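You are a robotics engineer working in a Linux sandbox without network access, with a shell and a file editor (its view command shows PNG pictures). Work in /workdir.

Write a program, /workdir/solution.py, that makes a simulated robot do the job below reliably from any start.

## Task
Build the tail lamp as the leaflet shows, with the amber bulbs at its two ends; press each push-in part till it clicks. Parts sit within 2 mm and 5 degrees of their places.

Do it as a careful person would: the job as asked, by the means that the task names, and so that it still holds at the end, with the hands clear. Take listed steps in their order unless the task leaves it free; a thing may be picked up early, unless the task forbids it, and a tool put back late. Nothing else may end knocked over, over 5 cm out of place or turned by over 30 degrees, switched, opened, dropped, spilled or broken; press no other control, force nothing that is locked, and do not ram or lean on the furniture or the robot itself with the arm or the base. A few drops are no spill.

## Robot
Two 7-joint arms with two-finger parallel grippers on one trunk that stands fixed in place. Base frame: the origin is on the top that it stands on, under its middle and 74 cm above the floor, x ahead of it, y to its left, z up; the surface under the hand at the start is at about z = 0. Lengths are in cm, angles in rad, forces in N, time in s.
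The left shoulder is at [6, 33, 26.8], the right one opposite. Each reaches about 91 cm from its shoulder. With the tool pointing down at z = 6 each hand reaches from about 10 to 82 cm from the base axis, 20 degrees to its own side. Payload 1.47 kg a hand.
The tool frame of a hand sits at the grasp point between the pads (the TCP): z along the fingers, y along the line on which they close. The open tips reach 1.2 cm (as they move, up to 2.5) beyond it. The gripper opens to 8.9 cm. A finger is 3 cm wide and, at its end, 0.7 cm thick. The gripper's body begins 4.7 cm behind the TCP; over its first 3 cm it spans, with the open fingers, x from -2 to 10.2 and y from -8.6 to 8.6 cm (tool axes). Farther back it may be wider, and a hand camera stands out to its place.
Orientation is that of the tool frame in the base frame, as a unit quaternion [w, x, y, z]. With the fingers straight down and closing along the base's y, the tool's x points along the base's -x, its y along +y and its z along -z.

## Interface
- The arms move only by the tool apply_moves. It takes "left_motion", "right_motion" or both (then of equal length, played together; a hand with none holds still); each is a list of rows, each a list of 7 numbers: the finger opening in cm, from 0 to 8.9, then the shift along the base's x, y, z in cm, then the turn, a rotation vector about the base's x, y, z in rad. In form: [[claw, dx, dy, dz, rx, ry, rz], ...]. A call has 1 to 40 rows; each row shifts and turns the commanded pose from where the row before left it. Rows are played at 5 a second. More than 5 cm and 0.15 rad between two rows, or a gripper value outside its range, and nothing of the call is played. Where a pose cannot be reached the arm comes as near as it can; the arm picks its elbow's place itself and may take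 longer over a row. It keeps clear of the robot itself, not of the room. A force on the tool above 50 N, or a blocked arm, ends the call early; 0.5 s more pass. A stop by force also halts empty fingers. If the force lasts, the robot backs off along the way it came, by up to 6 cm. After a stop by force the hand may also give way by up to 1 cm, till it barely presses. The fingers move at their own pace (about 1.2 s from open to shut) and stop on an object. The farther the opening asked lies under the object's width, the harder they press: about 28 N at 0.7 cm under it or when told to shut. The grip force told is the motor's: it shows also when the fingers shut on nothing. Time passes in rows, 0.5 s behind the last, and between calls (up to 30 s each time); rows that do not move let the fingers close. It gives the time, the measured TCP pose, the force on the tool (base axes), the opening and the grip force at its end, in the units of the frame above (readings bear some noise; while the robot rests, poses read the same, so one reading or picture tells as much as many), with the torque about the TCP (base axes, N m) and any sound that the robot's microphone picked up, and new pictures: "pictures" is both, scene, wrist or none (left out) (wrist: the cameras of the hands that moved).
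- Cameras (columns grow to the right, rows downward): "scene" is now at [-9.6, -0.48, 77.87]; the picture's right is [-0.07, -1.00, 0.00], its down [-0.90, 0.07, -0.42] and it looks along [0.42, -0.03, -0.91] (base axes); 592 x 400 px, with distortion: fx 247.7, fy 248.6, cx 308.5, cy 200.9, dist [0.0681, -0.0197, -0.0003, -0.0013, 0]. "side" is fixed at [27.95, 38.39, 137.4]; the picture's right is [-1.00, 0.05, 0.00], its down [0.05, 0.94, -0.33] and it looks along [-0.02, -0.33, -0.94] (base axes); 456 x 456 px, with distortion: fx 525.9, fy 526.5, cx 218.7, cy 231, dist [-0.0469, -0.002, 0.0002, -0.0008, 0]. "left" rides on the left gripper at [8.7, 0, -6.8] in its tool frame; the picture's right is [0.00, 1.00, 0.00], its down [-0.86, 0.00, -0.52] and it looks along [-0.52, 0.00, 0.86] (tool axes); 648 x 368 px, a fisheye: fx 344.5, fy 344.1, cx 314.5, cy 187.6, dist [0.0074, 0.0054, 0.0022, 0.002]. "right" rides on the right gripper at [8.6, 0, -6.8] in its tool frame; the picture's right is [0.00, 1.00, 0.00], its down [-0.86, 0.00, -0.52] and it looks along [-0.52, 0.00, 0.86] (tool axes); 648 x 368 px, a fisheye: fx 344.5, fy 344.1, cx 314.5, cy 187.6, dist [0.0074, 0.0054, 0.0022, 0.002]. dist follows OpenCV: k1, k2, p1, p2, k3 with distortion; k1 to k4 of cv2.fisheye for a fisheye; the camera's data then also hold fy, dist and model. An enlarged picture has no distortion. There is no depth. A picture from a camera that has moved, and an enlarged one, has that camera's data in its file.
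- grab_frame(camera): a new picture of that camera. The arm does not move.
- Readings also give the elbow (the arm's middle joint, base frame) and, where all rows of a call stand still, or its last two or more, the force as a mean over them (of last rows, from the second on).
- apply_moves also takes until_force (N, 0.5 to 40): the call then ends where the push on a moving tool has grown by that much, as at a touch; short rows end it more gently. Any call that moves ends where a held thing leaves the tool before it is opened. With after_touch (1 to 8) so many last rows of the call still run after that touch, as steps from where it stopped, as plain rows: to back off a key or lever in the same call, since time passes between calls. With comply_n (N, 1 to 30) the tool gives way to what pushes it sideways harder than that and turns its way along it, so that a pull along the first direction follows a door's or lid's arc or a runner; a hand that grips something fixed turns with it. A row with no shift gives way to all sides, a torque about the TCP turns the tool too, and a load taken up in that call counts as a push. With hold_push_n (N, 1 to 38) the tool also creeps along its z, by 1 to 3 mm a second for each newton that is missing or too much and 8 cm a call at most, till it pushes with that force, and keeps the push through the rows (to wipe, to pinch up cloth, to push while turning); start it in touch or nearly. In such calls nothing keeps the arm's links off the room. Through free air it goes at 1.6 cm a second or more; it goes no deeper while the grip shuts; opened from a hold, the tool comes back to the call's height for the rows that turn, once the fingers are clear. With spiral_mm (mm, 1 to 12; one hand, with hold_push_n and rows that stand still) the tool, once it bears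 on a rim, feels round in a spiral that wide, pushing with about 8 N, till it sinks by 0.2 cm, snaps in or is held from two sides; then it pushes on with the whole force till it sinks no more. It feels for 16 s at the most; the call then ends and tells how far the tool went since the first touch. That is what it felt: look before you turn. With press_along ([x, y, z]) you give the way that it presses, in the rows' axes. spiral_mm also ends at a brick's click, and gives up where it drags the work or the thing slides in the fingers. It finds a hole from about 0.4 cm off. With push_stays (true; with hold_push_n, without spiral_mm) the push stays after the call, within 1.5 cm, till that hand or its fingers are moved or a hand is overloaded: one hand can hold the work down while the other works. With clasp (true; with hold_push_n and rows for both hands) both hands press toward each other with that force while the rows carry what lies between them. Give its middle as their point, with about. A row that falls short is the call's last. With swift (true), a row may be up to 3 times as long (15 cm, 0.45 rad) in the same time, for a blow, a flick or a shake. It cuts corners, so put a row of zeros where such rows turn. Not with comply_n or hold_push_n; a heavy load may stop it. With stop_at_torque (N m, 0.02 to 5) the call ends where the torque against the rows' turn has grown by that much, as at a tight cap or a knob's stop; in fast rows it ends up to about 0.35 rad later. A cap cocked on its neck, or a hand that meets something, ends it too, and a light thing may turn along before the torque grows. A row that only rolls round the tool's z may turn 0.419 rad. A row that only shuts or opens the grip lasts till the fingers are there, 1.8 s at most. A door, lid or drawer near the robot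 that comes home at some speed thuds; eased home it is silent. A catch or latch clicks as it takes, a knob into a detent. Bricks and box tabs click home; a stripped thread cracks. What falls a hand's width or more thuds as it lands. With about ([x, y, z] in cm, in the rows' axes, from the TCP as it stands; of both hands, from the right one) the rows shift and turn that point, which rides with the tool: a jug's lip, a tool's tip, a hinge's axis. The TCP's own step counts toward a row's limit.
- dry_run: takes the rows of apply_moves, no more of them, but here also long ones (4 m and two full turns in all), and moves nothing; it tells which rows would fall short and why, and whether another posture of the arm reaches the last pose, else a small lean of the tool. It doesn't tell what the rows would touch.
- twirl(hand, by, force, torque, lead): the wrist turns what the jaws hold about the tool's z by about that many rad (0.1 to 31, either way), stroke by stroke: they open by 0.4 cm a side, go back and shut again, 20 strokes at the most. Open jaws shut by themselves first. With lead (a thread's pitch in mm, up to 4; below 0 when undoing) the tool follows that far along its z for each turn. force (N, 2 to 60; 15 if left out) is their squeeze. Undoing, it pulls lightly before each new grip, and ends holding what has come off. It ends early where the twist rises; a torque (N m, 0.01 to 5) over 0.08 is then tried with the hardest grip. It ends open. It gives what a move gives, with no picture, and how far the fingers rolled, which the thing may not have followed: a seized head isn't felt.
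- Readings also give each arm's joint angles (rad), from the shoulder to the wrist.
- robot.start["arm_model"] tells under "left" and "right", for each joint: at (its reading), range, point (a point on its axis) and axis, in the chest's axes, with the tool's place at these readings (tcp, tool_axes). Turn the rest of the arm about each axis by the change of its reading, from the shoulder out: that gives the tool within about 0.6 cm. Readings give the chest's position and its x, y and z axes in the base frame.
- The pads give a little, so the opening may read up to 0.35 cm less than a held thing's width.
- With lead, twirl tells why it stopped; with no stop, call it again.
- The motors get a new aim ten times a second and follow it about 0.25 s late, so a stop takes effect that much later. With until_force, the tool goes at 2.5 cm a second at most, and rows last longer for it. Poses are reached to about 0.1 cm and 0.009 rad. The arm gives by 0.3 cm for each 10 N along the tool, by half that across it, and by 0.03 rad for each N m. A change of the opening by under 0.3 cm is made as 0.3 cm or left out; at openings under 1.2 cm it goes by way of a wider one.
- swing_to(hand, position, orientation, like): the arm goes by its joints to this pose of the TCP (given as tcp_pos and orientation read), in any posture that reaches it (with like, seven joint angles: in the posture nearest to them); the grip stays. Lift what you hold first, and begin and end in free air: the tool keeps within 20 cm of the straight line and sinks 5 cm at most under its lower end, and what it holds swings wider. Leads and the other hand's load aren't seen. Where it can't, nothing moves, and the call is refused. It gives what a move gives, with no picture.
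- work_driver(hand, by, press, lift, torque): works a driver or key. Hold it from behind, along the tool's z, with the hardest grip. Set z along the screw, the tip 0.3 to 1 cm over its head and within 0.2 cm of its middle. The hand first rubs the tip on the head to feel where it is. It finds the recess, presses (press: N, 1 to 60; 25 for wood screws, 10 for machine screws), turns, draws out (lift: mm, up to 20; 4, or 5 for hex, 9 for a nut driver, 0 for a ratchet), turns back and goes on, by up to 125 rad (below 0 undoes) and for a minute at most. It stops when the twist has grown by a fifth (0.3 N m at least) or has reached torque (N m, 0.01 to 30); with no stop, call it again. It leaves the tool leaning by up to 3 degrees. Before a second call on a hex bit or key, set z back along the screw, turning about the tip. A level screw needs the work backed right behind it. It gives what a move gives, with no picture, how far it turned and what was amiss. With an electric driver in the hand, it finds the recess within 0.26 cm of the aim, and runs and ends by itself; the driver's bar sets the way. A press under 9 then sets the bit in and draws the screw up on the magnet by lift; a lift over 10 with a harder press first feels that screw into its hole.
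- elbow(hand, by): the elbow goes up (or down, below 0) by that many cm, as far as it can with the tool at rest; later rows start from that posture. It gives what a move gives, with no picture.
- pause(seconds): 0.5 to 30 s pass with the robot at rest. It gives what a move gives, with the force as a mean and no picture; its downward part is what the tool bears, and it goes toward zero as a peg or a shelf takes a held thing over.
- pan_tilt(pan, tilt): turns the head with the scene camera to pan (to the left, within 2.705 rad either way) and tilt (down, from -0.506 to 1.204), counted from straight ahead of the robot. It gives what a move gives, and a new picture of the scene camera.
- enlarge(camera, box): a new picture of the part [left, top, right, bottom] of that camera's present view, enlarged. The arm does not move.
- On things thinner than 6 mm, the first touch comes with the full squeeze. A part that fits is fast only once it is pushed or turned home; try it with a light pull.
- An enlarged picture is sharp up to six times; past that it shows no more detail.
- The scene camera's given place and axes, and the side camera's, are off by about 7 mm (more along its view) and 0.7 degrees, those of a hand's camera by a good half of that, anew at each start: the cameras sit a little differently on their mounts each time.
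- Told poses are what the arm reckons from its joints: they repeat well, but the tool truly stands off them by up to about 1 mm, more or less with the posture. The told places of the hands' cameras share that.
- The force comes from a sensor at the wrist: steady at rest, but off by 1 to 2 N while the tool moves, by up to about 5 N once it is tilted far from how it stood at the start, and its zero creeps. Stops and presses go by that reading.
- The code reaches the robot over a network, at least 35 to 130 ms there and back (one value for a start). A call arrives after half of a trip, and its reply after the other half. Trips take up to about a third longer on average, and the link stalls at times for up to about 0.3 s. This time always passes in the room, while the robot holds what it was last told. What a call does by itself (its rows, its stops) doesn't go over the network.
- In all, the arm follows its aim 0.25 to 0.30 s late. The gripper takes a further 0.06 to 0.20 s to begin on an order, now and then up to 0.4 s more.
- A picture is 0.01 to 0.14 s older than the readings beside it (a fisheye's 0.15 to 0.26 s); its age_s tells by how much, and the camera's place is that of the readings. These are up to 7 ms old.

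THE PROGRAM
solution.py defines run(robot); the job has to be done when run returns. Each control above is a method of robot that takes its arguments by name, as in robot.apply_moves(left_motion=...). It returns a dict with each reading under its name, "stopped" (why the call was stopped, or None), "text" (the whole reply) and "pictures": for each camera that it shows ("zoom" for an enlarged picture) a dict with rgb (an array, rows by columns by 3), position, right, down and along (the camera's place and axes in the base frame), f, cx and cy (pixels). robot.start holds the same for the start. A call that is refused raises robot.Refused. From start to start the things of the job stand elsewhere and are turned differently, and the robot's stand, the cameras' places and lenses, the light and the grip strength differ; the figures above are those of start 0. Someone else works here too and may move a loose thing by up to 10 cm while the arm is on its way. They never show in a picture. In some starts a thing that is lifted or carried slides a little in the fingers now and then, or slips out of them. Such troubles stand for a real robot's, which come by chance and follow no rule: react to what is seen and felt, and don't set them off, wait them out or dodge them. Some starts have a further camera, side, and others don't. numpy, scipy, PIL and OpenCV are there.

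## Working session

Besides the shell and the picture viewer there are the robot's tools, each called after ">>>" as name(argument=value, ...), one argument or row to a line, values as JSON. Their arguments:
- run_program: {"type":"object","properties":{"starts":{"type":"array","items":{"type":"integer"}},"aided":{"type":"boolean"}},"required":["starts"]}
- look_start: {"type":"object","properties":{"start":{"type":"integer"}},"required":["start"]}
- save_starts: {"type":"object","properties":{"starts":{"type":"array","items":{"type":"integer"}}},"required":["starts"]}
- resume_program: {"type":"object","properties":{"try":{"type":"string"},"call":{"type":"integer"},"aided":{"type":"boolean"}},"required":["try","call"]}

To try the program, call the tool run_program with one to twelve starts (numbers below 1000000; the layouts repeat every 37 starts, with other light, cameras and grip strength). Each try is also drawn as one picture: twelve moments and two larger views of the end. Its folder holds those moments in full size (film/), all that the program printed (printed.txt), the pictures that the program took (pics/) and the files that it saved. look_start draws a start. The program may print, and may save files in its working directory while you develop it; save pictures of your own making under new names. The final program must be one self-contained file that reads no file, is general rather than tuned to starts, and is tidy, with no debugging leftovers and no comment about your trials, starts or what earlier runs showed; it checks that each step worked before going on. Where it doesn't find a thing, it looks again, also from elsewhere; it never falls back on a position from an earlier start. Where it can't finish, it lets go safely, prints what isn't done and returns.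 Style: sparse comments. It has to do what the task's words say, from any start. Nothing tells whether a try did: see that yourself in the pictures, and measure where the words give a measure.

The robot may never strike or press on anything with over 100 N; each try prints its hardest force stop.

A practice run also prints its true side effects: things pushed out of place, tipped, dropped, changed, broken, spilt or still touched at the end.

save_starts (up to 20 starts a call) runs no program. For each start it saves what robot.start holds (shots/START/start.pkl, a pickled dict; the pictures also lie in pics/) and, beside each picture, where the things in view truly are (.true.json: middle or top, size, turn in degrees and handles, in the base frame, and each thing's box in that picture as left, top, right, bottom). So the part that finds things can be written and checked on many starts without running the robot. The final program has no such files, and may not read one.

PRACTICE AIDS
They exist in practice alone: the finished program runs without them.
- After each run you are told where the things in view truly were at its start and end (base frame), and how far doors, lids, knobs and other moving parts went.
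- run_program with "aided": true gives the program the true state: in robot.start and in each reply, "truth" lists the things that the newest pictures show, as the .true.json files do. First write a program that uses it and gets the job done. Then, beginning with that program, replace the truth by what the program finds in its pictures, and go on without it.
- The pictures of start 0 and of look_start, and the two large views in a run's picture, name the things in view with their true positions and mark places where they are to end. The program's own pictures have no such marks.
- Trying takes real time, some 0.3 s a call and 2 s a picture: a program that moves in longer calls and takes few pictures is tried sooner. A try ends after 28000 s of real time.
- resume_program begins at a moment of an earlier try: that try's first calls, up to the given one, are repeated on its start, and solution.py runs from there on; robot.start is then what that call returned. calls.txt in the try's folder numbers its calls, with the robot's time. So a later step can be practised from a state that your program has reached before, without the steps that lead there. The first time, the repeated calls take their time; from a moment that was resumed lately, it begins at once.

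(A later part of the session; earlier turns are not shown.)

```bash
cd /workdir; cat src/d_find.py
```

```text
# ---------------------------------------------------------------- finding parts

def attitudes(kind):
    """Turns that sample every way in which the kind can lie."""
    found = []
    for slope in np.radians((0, 20, 40, 60, 76, 90, 110, 135, 160, 180) if kind.round else (0, 14, 35, 62, 90)):
        n = max(1, int((20 if kind.round else 18) * np.sin(slope) ** 0.7))
        for bearing in np.arange(n) * TAU / n:
            lean = turn(slope * np.array([np.cos(bearing), np.sin(bearing), 0]))
            yaws = [0] if kind.round else np.arange(12) * TAU / 24
            found += [lean @ turn(Z * yaw) for yaw in yaws]
    return np.array(found)


def blobs(views, kind, middle, half, count, top=4.4):
    """Places at which the views agree on a patch of the kind's colour and size."""
    size = min(kind.half.mean(), 2.5)
    step, found = max(0.2, size / 5), []
    for z in np.arange(0.5 * size, top, max(0.5, size / 2)):
        shown = []
        for view in views:
            plans = [plan_of(view, view.map(cue), middle, half, z, step) for _, cue in kind.colours]
            grid, _, seen = plans[0]
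            plan, weight = np.max([p[1] for p in plans], axis=0) * seen, seen.astype(np.float32)
            inner, outer = (blur(plan, s * size / step) / (blur(weight, s * size / step) + 0.02) for s in (0.45, 1.3))
            shown.append(np.where(seen, np.sqrt(np.maximum(inner - outer, 0)), np.nan))
        score = (np.nansum(shown, 0) / (np.isfinite(shown).sum(0) + 0.7)).astype(np.float32)
        peaks = (score >= cv2.dilate(score, np.ones((5, 5)))) & (score > 0.1)
        found += zip(score[peaks], map(tuple, grid[peaks]))
    places = []
    for _, place in sorted(found, reverse=True):
        if len(places) < count and all(norm(np.subtract(place, p) * (1, 1, 0.4)) > 1.1 * size + 0.3 for p in places):
            places.append(place)
    return np.array(places).reshape(-1, 3)


def band(images):
    n = images.shape[-1]
    fine, wide = (np.exp(-0.5 * (np.subtract.outer(np.arange(n), np.arange(n)) / s) ** 2, dtype=np.float32) for s in (0.9, 3.0))
    fine, wide = fine / fine.sum(1, keepdims=True), wide / wide.sum(1, keepdims=True)
    return fine @ images @ fine.T - wide @ images @ wide.T


def likeness(view, kind, turns, place, offsets):
    """How well the view's colours match the kind, for each turn of it and each offset of its middle from place."""
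    size, slack, fill = 40, 10, 13
    zoom = fill / kind.shape.radius / view.scale(place)
    origin = view.project(place)
    ticks = (np.arange(size + 2 * slack) - (size - 1) / 2 - slack) / zoom
    pixels = origin + np.stack(np.meshgrid(ticks, ticks), -1)
    seen = view.sees(pixels).astype(np.float32)
    share = seen[20:-20, 20:-20].mean()
    if share < 0.5:
        return 0, 0
    match, energy = 0, 1e-6
    for shape, cue in kind.colours:
        patch = sample(blur(view.map(cue), 0.4 / zoom) if zoom < 0.7 else view.map(cue), pixels)
        patch = band(np.where(seen > 0, patch, np.median(patch[seen > 0]))) * seen
        masks = np.zeros((len(turns), size, size), np.uint8)
        spots = [place + np.einsum("nij,kj->nki", turns, s.corners - kind.shape.middle) for s in shape.solids]
        clouds = [(view.project(p) - origin) * zoom * 0.97 + (size - 1) / 2 for p in spots]
        far = np.argsort([-norm(p.mean(1) - view.eye) for p in spots], axis=0)
        for n, mask in enumerate(masks):
            for k in far[:, n]:
                paint(mask, [clouds[k][n]], int(shape.solids[k].drawn))
        masks = band(masks.astype(np.float32)).reshape(len(turns), -1)
        windows = np.lib.stride_tricks.sliding_window_view(patch, (size, size)).reshape(-1, size * size)
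        match, energy = match + masks @ windows.T, energy + (masks ** 2).sum(1)
    i, j = np.round((view.project(place + offsets) - origin) * zoom).astype(int).clip(-slack, slack).T + slack
    return (match / np.sqrt(energy * np.median(energy))[:, None])[:, j * (2 * slack + 1) + i], share


def guesses(views, kind, place, count):
    """The likeliest poses of a part of this kind near that place."""
    turns, r = attitudes(kind), kind.shape.radius
    steps = np.linspace(-0.54, 0.54, 13) * r
    offsets = np.stack(np.meshgrid(steps, steps, steps[::2] * 1.3), -1).reshape(-1, 3)
    found = [likeness(view, kind, turns, place, offsets) for view in views]
    if sum(share for _, share in found) < min(1.5, 0.7 * len(views)):
        return []
    score = sum(np.tanh(1.3 * s) for s, _ in found) / (sum(share for _, share in found) + 0.3)
    bottom = (turns[:, 2] @ (kind.shape.corners - kind.shape.middle).T).min(1)[:, None] + place[2] + offsets[:, 2]
    score = score * ramp(bottom, -0.5 - 0.2 * r, -0.2) * (1 + 0.02 * turns[:, 2, 2:])
    chosen = []
    for n in np.argsort(-score.max(1)):
        if all(turns[n, :, 2] @ T[:3, 2] < 0.85 for _, T in chosen):
            chosen.append((score[n].max(), pose(place + offsets[score[n].argmax()] - turns[n] @ kind.shape.middle, turns[n])))
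            if len(chosen) == count:
                break
    return [(s, T) for s, T in chosen if s > 0.75 * chosen[0][0]]


def coarseness(views, T):
    """The width of a pixel at the part, in cm."""
    return 1 / np.mean([view.scale(T[:3, 3]) for view in views])


def settle(views, kind, T, rough=True):
    """Fits a part to the views, and tells how well its outline shows there."""
    r, pixel = kind.shape.radius, coarseness(views, T)
    spin = 1e-4 if kind.round else 0.2
    if rough:
        T = fit(views, kind.colours, T, (0.3 * r,) * 3 + (0.25, 0.25, spin), (0.14 * r + 2 * pixel, 0.08 * r + 2 * pixel, 0.04 * r + 2 * pixel))
    T = fit(views, kind.looks, T, (0.2, 0.2, 0.2, 0.1, 0.1, spin / 2), (0.06 + 1.5 * pixel, 0.03 + 1.5 * pixel), swell=kind.swell)
    sunk = ramp(move(T, kind.shape.corners)[:, 2].min(), -0.7, -0.3)
    return Part(kind, T, sunk * agreement(views, kind.looks, T, 0.04 + pixel))


def best_twin(views, part):
    """Of the poses with one outline, takes the one at which the ribs, the wedge or the blades show."""
    kind, within = part.kind, 0.02 + coarseness(views, part.pose)
    poses = [part.pose @ twin for twin in kind.twins]
    if not kind.round:
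        poses = [fit(views, kind.colours, T, (0.2, 0.2, 0.2, 0.03, 0.03, 0.03), (0.3, 0.15)) for T in poses]
        poses = [fit(views, kind.colours + kind.marks, T, (0.1, 0.1, 0.1, 0.02, 0.02, 0.02), (0.15, 0.1)) for T in poses]
    scores = np.array([sum(agreement(views, [mark], T, within) for mark in kind.marks) for T in poses])
    if kind.round:
        scores = np.convolve(np.r_[scores[-1], scores, scores[0]], (0.25, 0.5, 0.25), "valid")
    else:
        scores += [0.04 * T[2, 2] for T in poses]
    part.pose, part.scores = poses[scores.argmax()], scores
    return scores.max()


def find(views, kind, places, known, hints=()):
    """Parts of this kind at these places that are none of the known ones, the clearest first."""
    starts = [g for place in places for g in guesses(views, kind, place, 3)]
    best = max([s for s, _ in starts], default=0)
    parts = []
    for s, T in starts + [(0.95 * best, T) for T in hints]:
        if s > max(0.4 * best, 0.08) and not any(Part(kind, T).overlaps(other) for other in known):
            parts.append(settle(views, kind, T))
            parts[-1].raw = (s, parts[-1].score)
            parts[-1].score *= np.sqrt(s)
    found = []
    for part in sorted(parts, key=lambda p: -p.score):
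        if not any(part.overlaps(other) for other in known + found):
            found.append(part)
    return found


def find_held(view, arm, thorough):
    """Fits the part that an arm holds; it can only have slid along the pads or turned between them.

    Unless thorough, the part is kept as it is where the view does not speak against that."""
    tool, part, kind = arm.tool, arm.part, arm.part.kind
    about = tool @ pose(np.clip(move(part.pose, Z * (kind.low + kind.top) / 2), (-1.2, 0, -1), (1.2, 0, fingertip(arm.span) - 0.3)))

    def attempt(step, spread, reaches):
        """The pose fitted from a start that far off, how well it shows, and how likely that makes it."""
        T = nudged(about, np.array(step, float)) @ inv(about) @ tool @ part.pose
        if len(reaches) > 3:
            T = fit([view], kind.colours, T, spread, reaches, about, 0.02, 0.03)
        T = fit([view], kind.looks, T, spread, reaches[-3:], about, 0.02, 0.03)
        score, moved = agreement([view], kind.looks, T, 0.06), inv(about) @ T @ inv(tool @ part.pose) @ about
        return T, score, score - 0.1 * abs(moved[0, 3]) - 0.15 * abs(rotvec(moved[:3, :3])[1])

    still, slid = (0.06, 0.05, 0.08, 0.01, 0.05 if kind.round else 0.02, 0.01), (0.1, 0.05, 0.5, 0.01, 0.15, 0.01)
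    T, score, _ = attempt(REST, still, (0.2, 0.1, 0.07))
    others = [attempt(REST, slid, (0.6, 0.35, 0.2, 0.1, 0.07))]
    if score < max(0.8 * part.score, 0.56):
        starts = [(x, z, 0) for x in (-0.35, 0, 0.35) for z in (-0.4, 0, 0.4, 0.8, 1.2, 1.6)]
        starts += [(0, z, pitch) for z in (0, 0.6) for pitch in (-0.35, 0.35, -0.8, 0.8)]
        others += [attempt((x, 0, z, 0, pitch, 0), slid, (0.4, 0.25, 0.12, 0.07)) for x, z, pitch in starts]
    better = max(others, key=lambda found: found[2])
    if better[2] > score + 0.13:
        T, score, _ = better
    elif not thorough:
        return part
    found = Part(kind, T, score)
    if kind.round and kind.marks and thorough:
        turned = Part(kind, T)
        if best_twin([view], turned) > 0.3:
            found.pose = fit([view], kind.marks, turned.pose, (0.01, 0.01, 0.01, 0.005, 0.005, 0.05), (0.06, 0.04))
    found.pose = inv(tool) @ found.pose
    return found
```

```bash
cd /workdir; cat src/e_arm.py src/f_plan.py
```

```text
# ---------------------------------------------------------------- moving

class Trouble(Exception):
    """A step did not go as planned; it may be tried again. Round the place, if one is given, things are not as they were seen."""

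    def __init__(self, text, place=None):
        super().__init__(text)
        self.place = None if place is None else place * (1, 1, 0) + Z


class NoWay(Trouble):
    """The arm cannot get to a posture from where it is."""


def steps(a, b, step, most):
    whole = np.r_[b[:3, 3] - a[:3, 3], rotvec(b[:3, :3] @ a[:3, :3].T)]
    n = int(np.clip(np.ceil(max(norm(whole[:3]) / step, norm(whole[3:]) / 0.1)), 1, most))
    return [whole / n] * n


class Arm:
    def __init__(self, cell, side):
        self.cell, self.side = cell, side
        self.claw = OPEN
        self.mount = np.eye(4)
        self.offset, self.told = np.zeros(3), np.eye(4)
        self.white = np.zeros(3)
        self.part, self.span = None, 0.0
        self.bent = np.zeros(3)
        self.goal, self.shunned = None, []

    def read(self, name):
        return np.array(self.cell.state[f"{self.side}_{name}"], float)

    @property
    def joints(self):
        return self.read("joint angles")

    @property
    def width(self):
        return float(self.read("gripper_width"))

    @property
    def tool(self):
        w, x, y, z = self.read("orientation")
        return pose(self.read("tcp_pos") + self.offset, Rotation.from_quat([x, y, z, w]).as_matrix())

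    @property
    def aim(self):
        """The pose from which the next rows count."""
        told = shifted(self.told, self.offset)
        error = difference(told, self.tool)
        return told if norm(error[:3]) < 0.16 and norm(error[3:]) < 0.03 else self.tool

    @property
    def other(self):
        return next(arm for arm in self.cell.arms.values() if arm is not self)

    @property
    def tips(self):
        """The outermost points of the fingers and of what they hold."""
        tips = oblong(1.6, self.claw / 2 + 1.2, 2.5)
        if self.part:
            corners = self.part.kind.shape.corners
            tips = np.vstack([tips, move(self.part.pose, block(*corners.max(0)[:2], 0, corners[:, 2].max()))])
        return tips

    def above(self, T, more=0.0):
        """The pose straight over T at which the hand may travel."""
        return shifted(T, Z * max(self.cell.floor + 0.6 + more - move(T, self.tips)[:, 2].min(), 0))

    def gaps(self, q, travel=False, beside=WAITING):
        """For each posture, its gaps to the room, the things on the table, the robot and the other arm; the fingers count only as they travel."""
        room, floor, places, sizes = self.cell.room, self.cell.floor, balls(self.side, q), BALLS[:, 5]
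        under = floor if travel else self.cell.skyline(places, sizes) * (LINK < 3)
        to_robot = np.where(LINK < 2, np.hypot(places[..., 0] + 4, places[..., 1]) - 14, room.gap_to_robot(places, sizes))
        to_other = norm(places[:, :, None] - balls(self.other.side, beside)[0]) - sizes[:, None] - sizes - 3
        gaps = [room.gap(places, BALLS[:, 4]), places[..., 2] - sizes - under, to_robot, to_other.min(2)]
        if travel:
            origins, axes = links(self.side, q)
            tips = origins[:, 3, None] + np.einsum("nij,kj->nki", axes[:, 3], self.tips)
            gaps += [room.gap(tips, 1.0), room.gap_to_robot(tips, 0), tips[..., 2] - floor]
        return np.stack([gap.min(1) for gap in gaps], 1)

    def strain(self, q, margin):
        """How awkward each posture is: near a joint's end, elbow low, wrist twisted, or near something."""
        ends = np.minimum(q - LOWEST, HIGHEST - q)
        elbow = links(self.side, q)[0][:, 1, 2]
        twisted = np.maximum(np.abs(q[:, [0, 2, 4]]) - 1.0, 0).sum(1)
        gap = np.minimum(self.gaps(q).min(1), 3)
        barred = (gap < margin) | (ends.min(1) < 0.04 * margin)
        return 8 * np.maximum(0.3 - ends, 0).sum(1) + 0.15 * np.maximum(45 - elbow, 0) + twisted + 0.5 * (3 - gap) + 99 * barred

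    def posture(self, *poses, margin=0.0):
        """The best posture at the first pose from which the arm can slide on through the others, and its cost."""
        q = postures(self.side, poses[0])
        if not len(q):
            return None, np.inf
        cost, before = self.strain(q, margin), q
        for T in poses[1:]:
            after = postures(self.side, T)
            if not len(after):
                return None, np.inf
            steps = norm((before[:, None] - after) * (0.5, 1, 0.5, 1, 1, 1, 1))
            nearest = steps.argmin(1)
            cost = np.maximum(cost, self.strain(after, margin)[nearest]) + 8 * np.maximum(steps.min(1) - 0.35, 0)
            before = after[nearest]
        best = (cost + 0.35 * norm((q - self.joints) * (1, 1, 1, 1, 1, 1, 0.3))).argmin()
        return (q[best], cost[best]) if cost[best] < 50 else (None, np.inf)

    def leg(self, a, b, least):
        """Stops on the straight way between two postures, so close that the tool keeps near its line; None if that way is not free."""
        t = np.linspace(0, 1, int(8 + 7 * np.abs(b - a).max()))[:, None]
        q = a + (b - a) * t
        if (self.gaps(q, True, self.other.joints) < least).any():
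            return None
        tcp = links(self.side, q)[0][:, 3]
        if norm(tcp - tcp[0] - (tcp[-1] - tcp[0]) * t).max() < 16 and tcp[:, 2].min() > min(tcp[0, 2], tcp[-1, 2]) - 3.5:
            return [b]
        return [a + (b - a) * k / 3 for k in (1, 2, 3)]

    def lifted(self, q, height):
        """A posture near q with the tool at least that high."""
        for _ in range(3):
            z = links(self.side, q + np.vstack([np.zeros(7), 0.01 * np.eye(7)]))[0][:, 3, 2]
            slope = (z[1:] - z[0]) / 0.01
            q = np.clip(q + slope * max(height - z[0], 0) / (slope @ slope), LOWEST, HIGHEST - 0.06)
        return q

    def route(self, goal):
        """A free way to the goal: straight there, or by stops that are lifted and drawn ever more toward a raised posture."""
        start = self.joints
        least = np.minimum(self.gaps([start, goal], True, self.other.joints).min(0) - 0.2, 0.3)
        height = links(self.side, [start, goal])[0][:, 3, 2].min() + 5
        detours = [[]] + [[q + pull * (raised - q) * (np.arange(7) < 6) for q in start + np.outer(shares, goal - start)]
                          for pull in (0, 0.1, 0.2, 0.35, 0.6, 1) for shares in ((0.5,), (0.2, 0.5, 0.8), (0, 0.5, 1))
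                          for raised in (REACHING, WAITING)]
        for k, stops in enumerate(detours + 8 * detours[1:]):
            shaken = 0.25 * (k >= len(detours))
            stops, legs = [self.lifted(q + self.cell.random.normal(0, shaken, 7), height) for q in stops], []
            for a, b in zip([start, *stops], [*stops, goal]):
                legs.append(all(legs) and self.leg(a, b, least))
            if all(legs):
                return sum(legs, [])
        raise NoWay("there is no free way for the arm")

    def swing(self, q):
        """Goes to a posture. A stretch that the robot refuses is halved, and a short one is done in rows."""
        if q is None:
            raise Trouble("a pose is out of reach")
        stops, refusals = self.route(q), 0
        while stops:
            origins, axes = links(self.side, stops[0])
            T = pose(origins[0, 3], axes[0, 3])
            x, y, z, w = Rotation.from_matrix(T[:3, :3]).as_quat().tolist()
            try:
                self.cell.call("swing_to", hand=self.side, position=(T[:3, 3] - self.offset).tolist(),
                               orientation=[w, x, y, z], like=stops[0].tolist())
                self.told = shifted(T, -self.offset)
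            except self.cell.robot.Refused:
                refusals += 1
                if refusals > 16:
                    raise NoWay("the arm found no way") from None
                if np.abs(stops[0] - self.joints).max() > 0.3:
                    stops.insert(0, (stops[0] + self.joints) / 2)
                    continue
                self.rows(steps(self.aim, T, 1.5, 20) + [REST])
            if self.cell.state["stopped"]:
                raise Trouble(f"the arm stopped: {self.cell.state['stopped']}")
            if np.abs(stops.pop(0) - self.joints).max() > 0.5 or norm((self.tool - T)[:3, 3]) > 1.5:
                raise NoWay("the arm did not get where it should")

    def rows(self, rows, **options):
        aim, whole = self.aim, np.sum(rows, axis=0)
        self.told = pose(aim[:3, 3] + whole[:3] - self.offset, turn(whole[3:]) @ aim[:3, :3])
        rows = [[float(self.claw), *map(float, row)] for row in rows]
        return self.cell.call("apply_moves", **{f"{self.side}_motion": rows}, **options)

    def hover(self, T, way=Z, slow=0.0):
        """Goes to the height for travel over the way to T."""
        self.goal = T
        self.rise()
        self.swing(self.posture(self.above(shifted(T, way * slow)), T)[0])

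    def descend(self, T, slow, way=Z, pace=0.15):
        """Comes down to T, over the last stretch slowly and against that way; tells how far short of T it met something."""
        start = shifted(T, way * slow)
        over = pose((*start[:2, 3], max(self.aim[2, 3], start[2, 3])), T[:3, :3])
        rows = steps(self.aim, over, 0.5, 3) + steps(over, start, 0.5, 15) + [REST] + steps(start, T, pace, 20) + [REST]
        stopped = self.rows(rows, until_force=3.5)["stopped"]
        short = (self.tool - T)[:3, 3]
        if not stopped and norm(short) > 0.35:
            raise Trouble("the arm falls short")
        if short @ way > slow + 0.3:
            raise Trouble("the hand met something on its way down", T[:3, 3])
        return short @ way if stopped else 0.0

    def push(self, force, **options):
        """Presses downward, and tells whether it kept that up. The arm stays bent by the push till it rises."""
        stages = (0.55 * force, force) if force > 25 else (force,)
        stopped = any(self.rows([REST] * 7, hold_push_n=stage, press_along=[0, 0, -1], **options)["stopped"] for stage in stages)
        inward = unit((SHOULDER[self.side] - self.tool[:3, 3]) * (1, 1, 0))
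        self.bent = np.zeros(3) if stopped else -0.048 * force * Z + 0.024 * max(force - 5, 0) * inward * ("comply_n" in options)
        return not stopped

    def grip(self, opening):
        if abs(opening - self.claw) > 0.05:
            self.claw = float(np.clip(opening, 0, OPEN))
            self.rows([REST] * 2)

    def release(self, by=0.6):
        part, self.part = self.part, None
        self.grip(self.span + by)
        return Part(part.kind, self.tool @ part.pose)

    def rise(self):
        height = self.above(self.aim)[2, 3] - self.aim[2, 3]
        if height > 0.3:
            first, self.bent = np.r_[0.25 * Z - self.bent, 0, 0, 0], np.zeros(3)
            self.rows([first] + steps(pose(), pose(0.75 * Z), 0.25, 3) + steps(pose(), pose(Z * max(height - 1, 0)), 1.5, 30) + [REST])

    def park(self):
        if np.abs(self.joints - WAITING)[:6].max() > 0.15:
            self.rise()
            self.swing(np.r_[WAITING[:6], np.clip(self.joints[6], -2.5, 2.5)])


# ---------------------------------------------------------------- heights over the table, and grasps that keep clear of them

STEP, CORNER, CELLS = 0.15, np.array([0.0, -69.0]), (900, 500)
TRAY_TOP = 0.9


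def cell_of(points):
    return (np.asarray(points)[..., :2] - CORNER) / STEP


def patch_of(low, high):
    (i0, j0), (i1, j1) = np.clip([cell_of(low), cell_of(high) + 2], 0, CELLS[::-1]).astype(int)
    return np.s_[j0:j1, i0:i1], np.stack(np.meshgrid(np.arange(i0, i1), np.arange(j0, j1)), -1) * STEP + CORNER


def widened(heights, by):
    return cv2.dilate(heights, cv2.getStructuringElement(cv2.MORPH_ELLIPSE, (2 * round(by / STEP) + 1,) * 2))


def carve(relief, views, middle, half):
    """Enters the trays and their wooden holders: what no view sees past."""
    patch, flat = patch_of(middle[:2] - half, middle[:2] + half)
    heights, viewers = 0, 0
    for z, top in ((0.75, TRAY_TOP), (1.5, 1.8), (1.9, 2.1), (2.3, 2.5), (2.7, 2.9)):
        solid, count = np.ones(flat.shape[:2]), 0
        for view in views:
            pixels = view.project(np.dstack([flat, np.full(flat.shape[:2], z)]))
            image = 1 - view.map(green) if top == TRAY_TOP else np.maximum(view.map(wood), ramp(view.map(light), 4.0, 3.7))
            seen = view.sees(pixels)
            solid, count = np.minimum(solid, np.where(seen, sample(image, pixels), 1)), count + seen
        solid = cv2.morphologyEx(((solid > 0.5) & (count > 1)).astype(np.uint8), cv2.MORPH_OPEN, np.ones((3, 3)))
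        heights, viewers = np.maximum(heights, top * solid), count if top == TRAY_TOP else viewers
    relief[patch] = np.where(viewers > 2, heights, np.maximum(relief[patch], heights))


def stamp(heights, things):
    for shape, T in things:
        for solid in shape.solids:
            corners, planes = move(T, solid.corners), solid.planes @ inv(T)
            patch, flat = patch_of(corners.min(0), corners.max(0))
            up = planes[:, 2] > -1e-3
            levels = -(flat @ planes[:, :2].T + planes[:, 3]) / np.where(up, np.maximum(planes[:, 2], 1e-3), planes[:, 2])
            top, bottom = levels[..., up].min(-1), levels[..., ~up].max(-1)
            heights[patch] = np.maximum(heights[patch], np.where(top >= bottom, top, 0))
    return heights


def finger_points(opening):
    edge = [(0.4, 0), (1.1, 0), (1.45, 0.15), (1.6, 0.5), (1.6, 1.2), (1.6, 2), (1.6, 3)]
    points = [(x, y, back) for x, back in edge for y in (0, 0.7)] + [(0.8, 1.25, back) for back in (0.7, 1.5, 2.4)]
    points += [(1.9, 0.3, 3.1), (1.9, 1.3, 3.1), (1.9, 2.2, 3.1), (0.5, 2.2, 3.1), (1.9, 3, 4.2), (0.5, 3, 4.2)]
    return np.array([(sx * x, sy * (opening / 2 + y), fingertip(opening) - back) for x, y, back in points for sx in (-1, 1) for sy in (-1, 1)])


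PALM = BALLS[LINK == 3]
PALM = (PALM[:, None, 1:4] + PALM[:, None, 5:] * unit(np.mgrid[-1:2, -1:2, -1:2].reshape(3, -1).T)).reshape(-1, 3)


def way_out(tools):
    """The steepest way up along the pads."""
    return unit(Z - tools[..., :3, 1] * tools[..., 2, 1:2])


class Terrain:
    def __init__(self, heights):
        self.heights = heights
        self.near, self.wide, self.far = (widened(heights, by) for by in (0.15, 0.45, 1.2))

    def cost(self, tools, *openings):
        """For each tool pose and the way to it: nothing where the hand is well clear, a little where it is close, infinite where it touches."""
        flat, cost = tools.reshape(-1, 4, 4), np.full(tools.shape[:-2], np.inf)
        left = np.flatnonzero((flat[:, 2, 2] < -0.33) & (np.abs(flat[:, 2, 1]) < 0.65))
        fingers = np.vstack([finger_points(opening) for opening in openings])
        ends = fingers[fingers[:, 2] > fingers[:, 2].max() - 0.6]
        for points, heights, need, back in ((ends[::3], self.near, 0.14, 0), (fingers, self.near, 0.14, 0), (PALM, self.far, 0.5, 0),
                                            (ends, self.near, 0.14, 1.2), (ends, self.near, 0.14, 2.6)):
            backed = poses(flat[left, :3, :3], flat[left, :3, 3] + back * way_out(flat[left]))
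            left = left[self.gap(backed, points, heights) > need]
        cost.flat[left] = 0.5 * ramp(self.gap(flat[left], fingers, self.wide), 0.35, 0) + 1.5 * flat[left, 2, 1] ** 2
        return cost

    @staticmethod
    def gap(tools, points, heights):
        places = points @ tools[:, :3, :3].transpose(0, 2, 1) + tools[:, None, :3, 3]
        return (places[..., 2] - sample(heights, cell_of(places))).min(1)

    def spots(self, room, side, near, need, count):
        """Middles of open stretches of the table that this arm reaches well."""
        flat = patch_of(CORNER, CORNER + 999)[1]
        x, y = np.moveaxis(flat, -1, 0)
        bare = (self.heights < 0.1) & (x > 8) & (x < room.back - 3) & (y > room.right + 3) & (y < room.left - 2)
        space = cv2.distanceTransform(bare.astype(np.uint8), cv2.DIST_L2, 5) * STEP
        radius = norm(flat - SHOULDER[side][:2])
        liking = np.minimum(space, need + 2) - 0.06 * norm(flat - near[:2]) - 0.4 * np.maximum(np.abs(radius - 40) - 14, 0)
        liking -= 3 * np.maximum(need - space, 0) + 0.3 * np.maximum(x - 48, 0)
        found = []
        for _ in range(count):
            k = np.unravel_index(liking.argmax(), liking.shape)
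            found.append(np.r_[flat[k], 0])
            liking[norm(flat - flat[k]) < 7] = -np.inf
        return found


def poses(R, position=(0, 0, 0)):
    T = np.zeros(R.shape[:-2] + (4, 4))
    T[..., :3, :3], T[..., :3, 3], T[..., 3, 3] = R, position, 1
    return T


def about_z(n, start=0.0):
    return poses(spin(2, start + np.arange(n) * TAU / n))


def grasps(part, pitches):
    """For each pair of faces: their turns about the part's axis, their distance, and poses of the tool on them, the firmest first."""
    kind = part.kind
    by_stem = kind.stem and tilt(part.pose) > 2.6
    half, low, top = kind.stem if by_stem else (kind.half, kind.low, kind.top)
    if kind.round:
        faces = [(about_z(24, np.arctan2(part.pose[2, 1], part.pose[2, 0])), 2 * half[0], 0.0)]
    else:
        faces = [(about_z(2, k * TAU / 4), 2 * half[1 - k], half[k]) for k in (0, 1) if half[1 - k] < 3.8]
    for turns, width, across in faces:
        depths = (0.3, 0.4, 0.5, 0.6, 0.72, 0.85, 1.0, 1.15, 1.3, 1.5) if kind.round else (1.0, 1.4, 1.8, 2.2, 2.8, 3.4)
        depths = [depth for depth in depths if by_stem or depth >= kind.bite]
        pitch, depth, aside = (a.ravel() for a in np.meshgrid(pitches, depths, np.arange(-1.6, 1.7, 0.2)))
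        long, tip = (top - low) / 2, fingertip(width)
        beyond = depth - long * np.abs(np.cos(pitch)) - across * np.abs(np.sin(pitch))
        R = DOWN @ spin(1, pitch)
        origin = Z * (low + long) - np.einsum("nij,nj->ni", R, np.c_[aside, 0 * aside, tip - beyond])
        face = np.array([(x, 0, z) for x in np.unique(np.linspace(-across, across, 15)) for z in np.linspace(low, top, 15)])
        x, _, z = np.moveaxis((face - origin[:, None]) @ R, -1, 0)
        corner = np.stack([np.abs(x) - 1.0, z - tip + 0.5], -1)
        inside = 0.5 - norm(np.maximum(corner, 0)) - np.minimum(corner.max(-1), 0)
        firm = ramp(inside, 0, 0.3).mean(1) * 2 * long * max(across, 1)
        if by_stem:
            firm *= origin[:, 2] + (R[:, 2] @ finger_points(width).T).max(1) < top
        cost = 0.6 / (firm + 0.1) + 0.25 * aside ** 2 + 1.5 * np.minimum(wrap(pitch - kind.pitch) ** 2, 1)
        order = np.argsort(cost)
        order = order[firm[order] > 0.12]
        yield turns, width, poses(R[order], origin[order]), cost[order]


def resting(kind, spot, slope):
    """Poses in which the part lies on the spot at that slope, its y level."""
    found = []
    for R in [turn(Y * s) for s in {slope, -slope}]:
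        corners = (kind.shape.corners - kind.shape.middle) @ R.T
        found.append(pose(spot - Z * corners[:, 2].min()) @ about_z(12) @ pose(-R @ kind.shape.middle, R))
    return np.concatenate(found)


class Planner:
    """Chooses tool poses for one arm that are clear of the terrain and within its reach."""

    def __init__(self, arm, terrain):
        self.arm, self.terrain, self.known = arm, terrain, {}

    def reach(self, T):
        key = (*np.round(T[:3, 3]), *np.round(T[:3, :3].ravel(), 2))
            errors = [difference(T, other) for other in self.arm.shunned]
            shunned = sum(np.exp(-(norm(e[:3]) / 2.5) ** 2 - (norm(e[3:]) / 0.5) ** 2) for e in errors)
            over = self.arm.above(shifted(T, 2.5 * way_out(T)), 1.0)
            self.known[key] = 0.08 * self.arm.posture(over, T, margin=0.6)[1] + 1.5 * shunned

    def place(self, tools, width, extra=0.0):
        """The cost and the number of the best of these tool poses, or None."""
        costs, best = self.terrain.cost(tools, width, width + 0.6) + extra, (np.inf, None)
        for k in np.argsort(costs):
            if costs[k] >= best[0]:
                break
            best = min(best, (costs[k] + self.reach(tools[k]), k), key=lambda b: b[0])
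        return best if np.isfinite(best[0]) else None

    def carry(self, part, ends, pitches, keyed=False):
        """A grasp that serves where the part lies and at one of the ends: the tool's pose in the part's frame, the width, the end."""
        plans = []
        for turns, width, styles, costs in grasps(part, pitches):
            goals = ends @ turns if keyed else ends
            for first in range(0, len(styles), 60):
                chunk = styles[first:first + 60]
                picks = (part.pose @ turns)[:, None] @ chunk
                taking = self.terrain.cost(picks, width, width + 0.7) + 0.8 * np.arccos(np.clip(-picks[..., 2, 2], -1, 1)) ** 2
                usable = np.flatnonzero(np.isfinite(taking).any(0))
                puts = goals[:, None] @ chunk[usable]
                putting = self.terrain.cost(puts, width, width + 0.6)
                total = taking[:, usable, None].transpose(1, 0, 2) + putting.T[:, None] + costs[first + usable, None, None]
                if keyed:
                    total[:, np.subtract.outer(*[np.arange(len(turns))] * 2) % (len(turns) // 2) > 0] = np.inf
                plan, finite = (np.inf,), np.argwhere(np.isfinite(total))
                for s, a, b in finite[np.argsort(total[np.isfinite(total)])]:
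                    if total[s, a, b] + 0.2 >= plan[0]:
                        break
                    cost = total[s, a, b] + self.reach(picks[a, usable[s]])
                    if cost < plan[0] and cost + self.reach(puts[b, s]) < plan[0]:
                        plan = (cost + self.reach(puts[b, s]), turns[a] @ chunk[usable[s]], width, goals[b] @ inv(turns[a]))
                if len(plan) > 1:
                    plans.append(plan)
                if plans and min(p[0] for p in plans) < costs[min(first + 60, len(costs) - 1)] + 1.2:
                    break
        return min(plans, key=lambda p: p[0], default=None)

    def direct(self, part, seat):
        """A grasp with which the part goes straight to its seat: all the way in if that can be, else far enough to be let go."""
        kind, plans = part.kind, []
        ends = seat if kind.marks else seat @ about_z(24)
        for short, penalty in ((-0.2, 0), (0.25 * kind.depth, 0.6)):
            plan = self.carry(part, pose(Z * short) @ ends, np.radians(np.arange(-kind.slant, kind.slant + 1, 10)), bool(kind.marks))
            if plan:
                plans.append((plan[0] + penalty, *plan[1:]))
        return min(plans, key=lambda p: p[0], default=None)

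    def viewpoints(self, target, distance, count, aim=Z, slant=0.0):
        """Postures from which the hand's camera has the target in the direction aim, from as many sides as may be."""
        arm, choices = self.arm, []
        inward = unit(min((place - target for place in SHOULDER.values()), key=norm) * (1, 1, 0))
        for lean, bearing in ((0, 0), (0.3, 0), (-0.3, 0), (0.55, 0), (0.4, 1.3), (0.4, -1.3)):
            for R in about_z(12):
                camera = turn(turn(Z * bearing) @ np.cross(inward, Z) * lean) @ R[:3, :3] @ DOWN @ turn(Y * -slant) @ CAMERA[:3, :3]
                way = camera @ aim
                if way[2] < -0.35:
                    T = pose(target - distance * way, camera) @ inv(CAMERA)
                    T = shifted(T, way / way[2] * (arm.above(T, 0.4)[2, 3] - T[2, 3]))
                    sight = target - np.outer(np.linspace(2, 14, 25), way)
                    blind = (sample(self.terrain.heights, cell_of(sight)) > sight[:, 2]).any()
                    choices.append([T, way, 0.3 * abs(lean) + 0.4 * blind, None])
        enough = 1.9 * np.arcsin(np.sin(0.54 + slant) * np.sin(np.pi / max(count, 3)))
        chosen = []
        while choices and len(chosen) < count:
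            apart = [min([enough] + [np.arccos(min(c[1] @ d[1], 1)) for d in chosen]) - c[2] for c in choices]
            turned = [0 if chosen else 0.05 * norm(rotvec(c[0][:3, :3] @ arm.tool[:3, :3].T)) for c in choices]
            choice = choices.pop(int(np.argmax(np.subtract(apart, turned))))
            if choice[3] is not None:
                chosen.append(choice)
                continue
            choice[3], cost = arm.posture(choice[0], margin=0.5)
            if choice[3] is not None and arm.gaps(choice[3], True).min() > 0.2:
                choice[2] += 0.03 * cost
                choices.append(choice)
        return sorted((c[3] for c in chosen), key=lambda q: q[6] * -np.sign(arm.joints[6]))
```

```bash
cd /workdir; cat src/g_cell.py
```

```text
# ---------------------------------------------------------------- looking

ZONES = {"left": np.array([33.0, 31, 1]), "right": np.array([33.0, -29, 1])}
ELSEWHERE = [np.array([x, y, 1.0]) for y in (0, 16, -16, 44, -42) for x in (22, 46)]


def spread(side, stands, target):
    """How far apart the directions lie from which the hand's camera sees the target in these postures."""
    if len(stands) < 2:
        return 0
    origins, axes = links(side, np.array(stands))
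    ways = unit(origins[:, 3] + axes[:, 3] @ CAMERA[:3, 3] - target)
    return np.linalg.svd(ways - ways.mean(0))[1][:2].sum() / 2


class Cell:
    """The robot, and what it knows of the table."""

    def __init__(self, robot):
        self.robot, self.state = robot, robot.start
        self.room, self.random = Room(), np.random.default_rng(0)
        self.arms = {side: Arm(self, side) for side in SHOULDER}
        self.housing, self.fixtures = pose(), []
        self.loose, self.fitted, self.phantoms, self.doubtful = [], [], [], []
        self.relief, self.fixed = np.zeros(CELLS, np.float32), np.zeros(CELLS, np.float32)
        self.dropped, self.sounds = {}, []

    def call(self, name, **arguments):
        self.state = {**self.state, "heard": None, "stopped": None, **getattr(self.robot, name)(**arguments)}
        self.sounds += re.findall("snap|click|pop", str(self.state["heard"]))
        for arm in self.arms.values():
            if arm.part and arm.width < (arm.claw + arm.span) / 2 - 0.05:
                kind, arm.part = arm.part.kind, None
                self.dropped[kind] = arm.tool[:3, 3] * (1, 1, 0) + Z
                raise Trouble(f"the {kind.name} slipped out", self.dropped[kind])
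        return self.state

    @property
    def parts(self):
        return self.loose + [Part(p.kind, self.housing @ p.pose) for p in self.fitted]

    @property
    def floor(self):
        """The height over which the hands may travel."""
        return 0.7 + max([6.0] + [p.top for p in self.parts])

    def skyline(self, places, sizes):
        """The height of what stands under balls of these sizes."""
        heights = np.full(places.shape[:-1], 4.3)
        for part in self.parts:
            if part.top > 4:
                near = norm((places - part.middle)[..., :2]) < sizes + part.kind.shape.radius
                heights = np.maximum(heights, near * (part.top + 0.3))
        return heights

    def terrain(self, *without):
        things = [(HOUSING, self.housing)] + [p.thing for p in self.parts + self.doubtful if p not in without]
        return Terrain(stamp(np.maximum(self.relief, self.fixed), things))

    @staticmethod
    def use(arm):
        arm.other.park()
        return arm

    def picture(self, arm, target, radius):
        lens = self.robot.start["pictures"][arm.side]
        seen = move(inv(arm.tool @ CAMERA @ arm.mount), target)
        size = np.array(lens["rgb"].shape[1::-1])
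        half = np.clip(lens["f"] * radius / norm(seen), size[1] / 12, size[1] / 2)
        middle = np.array([lens["cx"], lens["cy"]]) + lens["f"] * np.arctan2(norm(seen[:2]), seen[2]) * unit(seen[:2])
        middle = np.clip(middle, half, size - half)
        picture = self.call("enlarge", camera=arm.side, box=np.r_[middle - half, middle + half].tolist())["pictures"]["zoom"]
        arm.offset = arm.offset + picture["position"] - (arm.tool @ CAMERA)[:3, 3]
        fingers = (finger_shape(arm.width), arm.tool)
        return View(picture, arm.mount, arm.white).without([fingers], 0.1 if arm.mount[0, 3] else 0.8).without(self.fixtures, 0.3)

    def arms_for(self, place, side="left"):
        """Both arms, the one on that side of the table first."""
        arm = self.arms[side if abs(place[1]) < 12 else "left" if place[1] > 0 else "right"]
        return arm, arm.other

    def look_round(self, arms, target, distance, count, radius, slant=0.0, without=()):
        """Pictures of a place from several sides, and which of these arms took them."""
        terrain, options = self.terrain(*without), []
        for arm in arms:
            options.append((arm, Planner(arm, terrain).viewpoints(target, distance, count, slant=slant)))
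            if spread(arm.side, options[-1][1], target) > 0.42:
                break
        arm, stands = max(options, key=lambda o: spread(o[0].side, o[1], target))
        self.use(arm).rise()
        if not arm.part:
            arm.grip(OPEN)
        views = []
        for q in stands:
            try:
                arm.swing(q)
            except NoWay:
                continue
            self.call("pause", seconds=0.5)
            views.append(self.picture(arm, target, radius))
        if len(views) < 2:
            raise Trouble("there is no good view of a place")
        return arm, views

    def get_bearings(self):
        """Finds the room and the housing from the head, then sets each hand's camera right against the housing."""
        for arm in sorted(self.arms.values(), key=lambda a: -a.tool[1, 3] * SHOULDER[a.side][1]):
            arm.park()
        lens = self.robot.start["pictures"]["scene"]
        middle = View(lens).project(np.array([36.0, 0, 0]))
        size = np.array(lens["rgb"].shape[1::-1])
        boxes = (np.r_[0, 0, size], np.r_[middle - 0.22 * size, middle + 0.22 * size].clip(0, np.r_[size, size]))
        pictures = [self.call("enlarge", camera="scene", box=box.tolist())["pictures"]["zoom"] for box in boxes]
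        whole, near = (View(picture, white=balance([View(pictures[1])])) for picture in pictures)
        measure_room(self.room, whole, near)
        rough = self.housing = spot_housing(near, (33, 0), (17, 17), np.arange(0, TAU, 0.04))
        if rough is None:
            raise Trouble("the housing is not in sight")
        for arm in (self.arms["right"], self.arms["left"]):
            arm.mount, arm.white = np.eye(4), np.zeros(3)
            _, views = self.look_round([arm], move(self.housing, 3 * Z), 29, 4, 99)
            found = calibrate(views, self.housing)
            if found is None:
                raise Trouble("the housing is not where it was")
            arm.white, (arm.mount, self.housing) = balance(views), found
        dx, dy = self.housing[:2, 3] - rough[:2, 3]
        self.room.right, self.room.back = self.room.right + dy, self.room.back + dx
        self.room.leaflet = shifted(self.room.leaflet, (dx - 0.3, dy, 0))
        self.fixtures = fixtures(self.room)
        stamp(self.fixed, self.fixtures)

    def missing(self, kind):
        return len(kind.seats) - sum(p.kind is kind for p in self.parts) - sum(a.part.kind is kind for a in self.arms.values() if a.part)

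    def free_places(self, places, kind, known):
        room = self.room
        return [p for p in places if room.gap(p + Z, 0) > 0.5 and room.gap_to_robot(p, -0.5) > 0 and p[1] < room.left - 1
                and not any(o.kind is kind and norm(o.middle - p) < 1.5 for o in self.phantoms)
                and not any(s.depth(move(inv(o.pose), p[None]))[0] > -0.2 for o in known for s in o.kind.shape.solids)]

    def survey(self, middle, distance, kinds=LEAFLET_ORDER, over_housing=False):
        """Looks at a stretch of the table: forgets the parts that have gone from it, and finds those that are missing."""
        _, views = self.look_round(self.arms_for(middle), middle, distance, 4, 99)
        bare = [view.without([(HOUSING, self.housing)], 0.3) for view in views]
        for part in list(self.loose):
            if sum(view.sees(view.project(part.middle)) for view in bare) > 2 and settle(bare, part.kind, part.pose, False).score < 0.25:
                self.loose.remove(part)
        half = 0.63 * distance
        for kind in PLAINEST_FIRST:
            n, seen, known = self.missing(kind), views if over_housing else bare, self.parts
            if n > 0 and kind in kinds:
                places = blobs(seen, kind, middle[:2], (half, half), n + 25, 9.0 if over_housing else 4.4)
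                found = find(seen, kind, self.free_places(places, kind, known)[:n + 7], known)
                self.loose += [part for part in found[:n] if part.score > 0.2]
                self.doubtful += [part for part in found[n:] if part.score > 0.22 and not over_housing]
        self.doubtful = [part for part in self.doubtful if not any(part.overlaps(other) for other in self.parts)]
        carve(self.relief, [view.without([p.thing for p in self.parts], 0.1) for view in bare], middle, half)

    def search(self, kind):
        """Looks for a part that is missing, first where it was dropped or belongs."""
        first, wanted = self.dropped.pop(kind, ZONES[kind.side]), self.missing(kind)
        places = [(first, 30), (ZONES[kind.side], 40)] + [(p, 32) for p in sorted(ELSEWHERE, key=lambda p: norm(p - first))]
        while self.missing(kind) >= max(wanted, 1):
            if not places:
                self.phantoms.clear()
                raise Trouble(f"a {kind.name} is not in sight")
            middle, distance = places.pop(0)
            self.survey(middle, distance, over_housing=norm(middle - self.housing[:3, 3]) < 26)

    def inspect(self, part):
        """Measures a part, and what stands round it, from close by."""
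        kind, place = part.kind, part.middle
        radius = kind.shape.radius + 4
        arm, views = self.look_round(self.arms_for(place, kind.side), place, 15 + radius, 3, radius, 0.4 * (kind is RELAY), [part])
        others = [p for p in self.parts if p is not part]
        found = find(views, kind, [place], [p for p in others if p.kind is kind or p in self.loose], [part.pose])
        if not found or found[0].score < 0.3:
            places = blobs(views, kind, place[:2], (5, 5), 3, place[2] + 2)
            found = sorted(found + find(views, kind, self.free_places(places, kind, others), others), key=lambda p: -p.score)
        if not found or found[0].score < 0.22:
            self.loose.remove(part)
            self.phantoms.append(part)
            raise Trouble(f"the {kind.name} is not where it was", place)
        part.pose = found[0].pose
        if kind.marks:
            stances = [part] + [settle(views, kind, part.pose @ flip) for flip in kind.flips]
            part.pose = max(stances, key=lambda stance: best_twin(views, stance)).pose
        for other in self.loose:
            if other is not part and norm(other.middle - part.middle) < radius:
                again = settle(views, other.kind, other.pose, False)
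                other.pose = again.pose if again.score > 0.45 else other.pose
        self.doubtful = [p for p in self.doubtful if norm(p.middle - place) > radius + p.kind.shape.radius
                         or not p.overlaps(part) and settle(views, p.kind, p.pose, False).score > 0.4]
        things = [(HOUSING, self.housing)] + [p.thing for p in self.parts]
        carve(self.relief, [view.without(things, 0.08) for view in views], part.middle, radius)
        return arm, views

    def refind_housing(self, arm):
        _, views = self.look_round([arm], move(self.housing, 2 * Z), 36, 3, 99)
        if arm.part:
            views = [view.without([(arm.part.kind.shape, view.told @ inv(CAMERA) @ arm.part.pose)], 0.3) for view in views]
        starts = [self.housing] + [spot_plate(view, self.housing)[1] for view in views]
        T, score = max((refit_housing(views, T, 3 * Z) for T in starts), key=lambda f: f[1])
        if score < 0.2:
            raise Trouble("the housing is not in sight")
        self.housing = flat_on_table(T)
```

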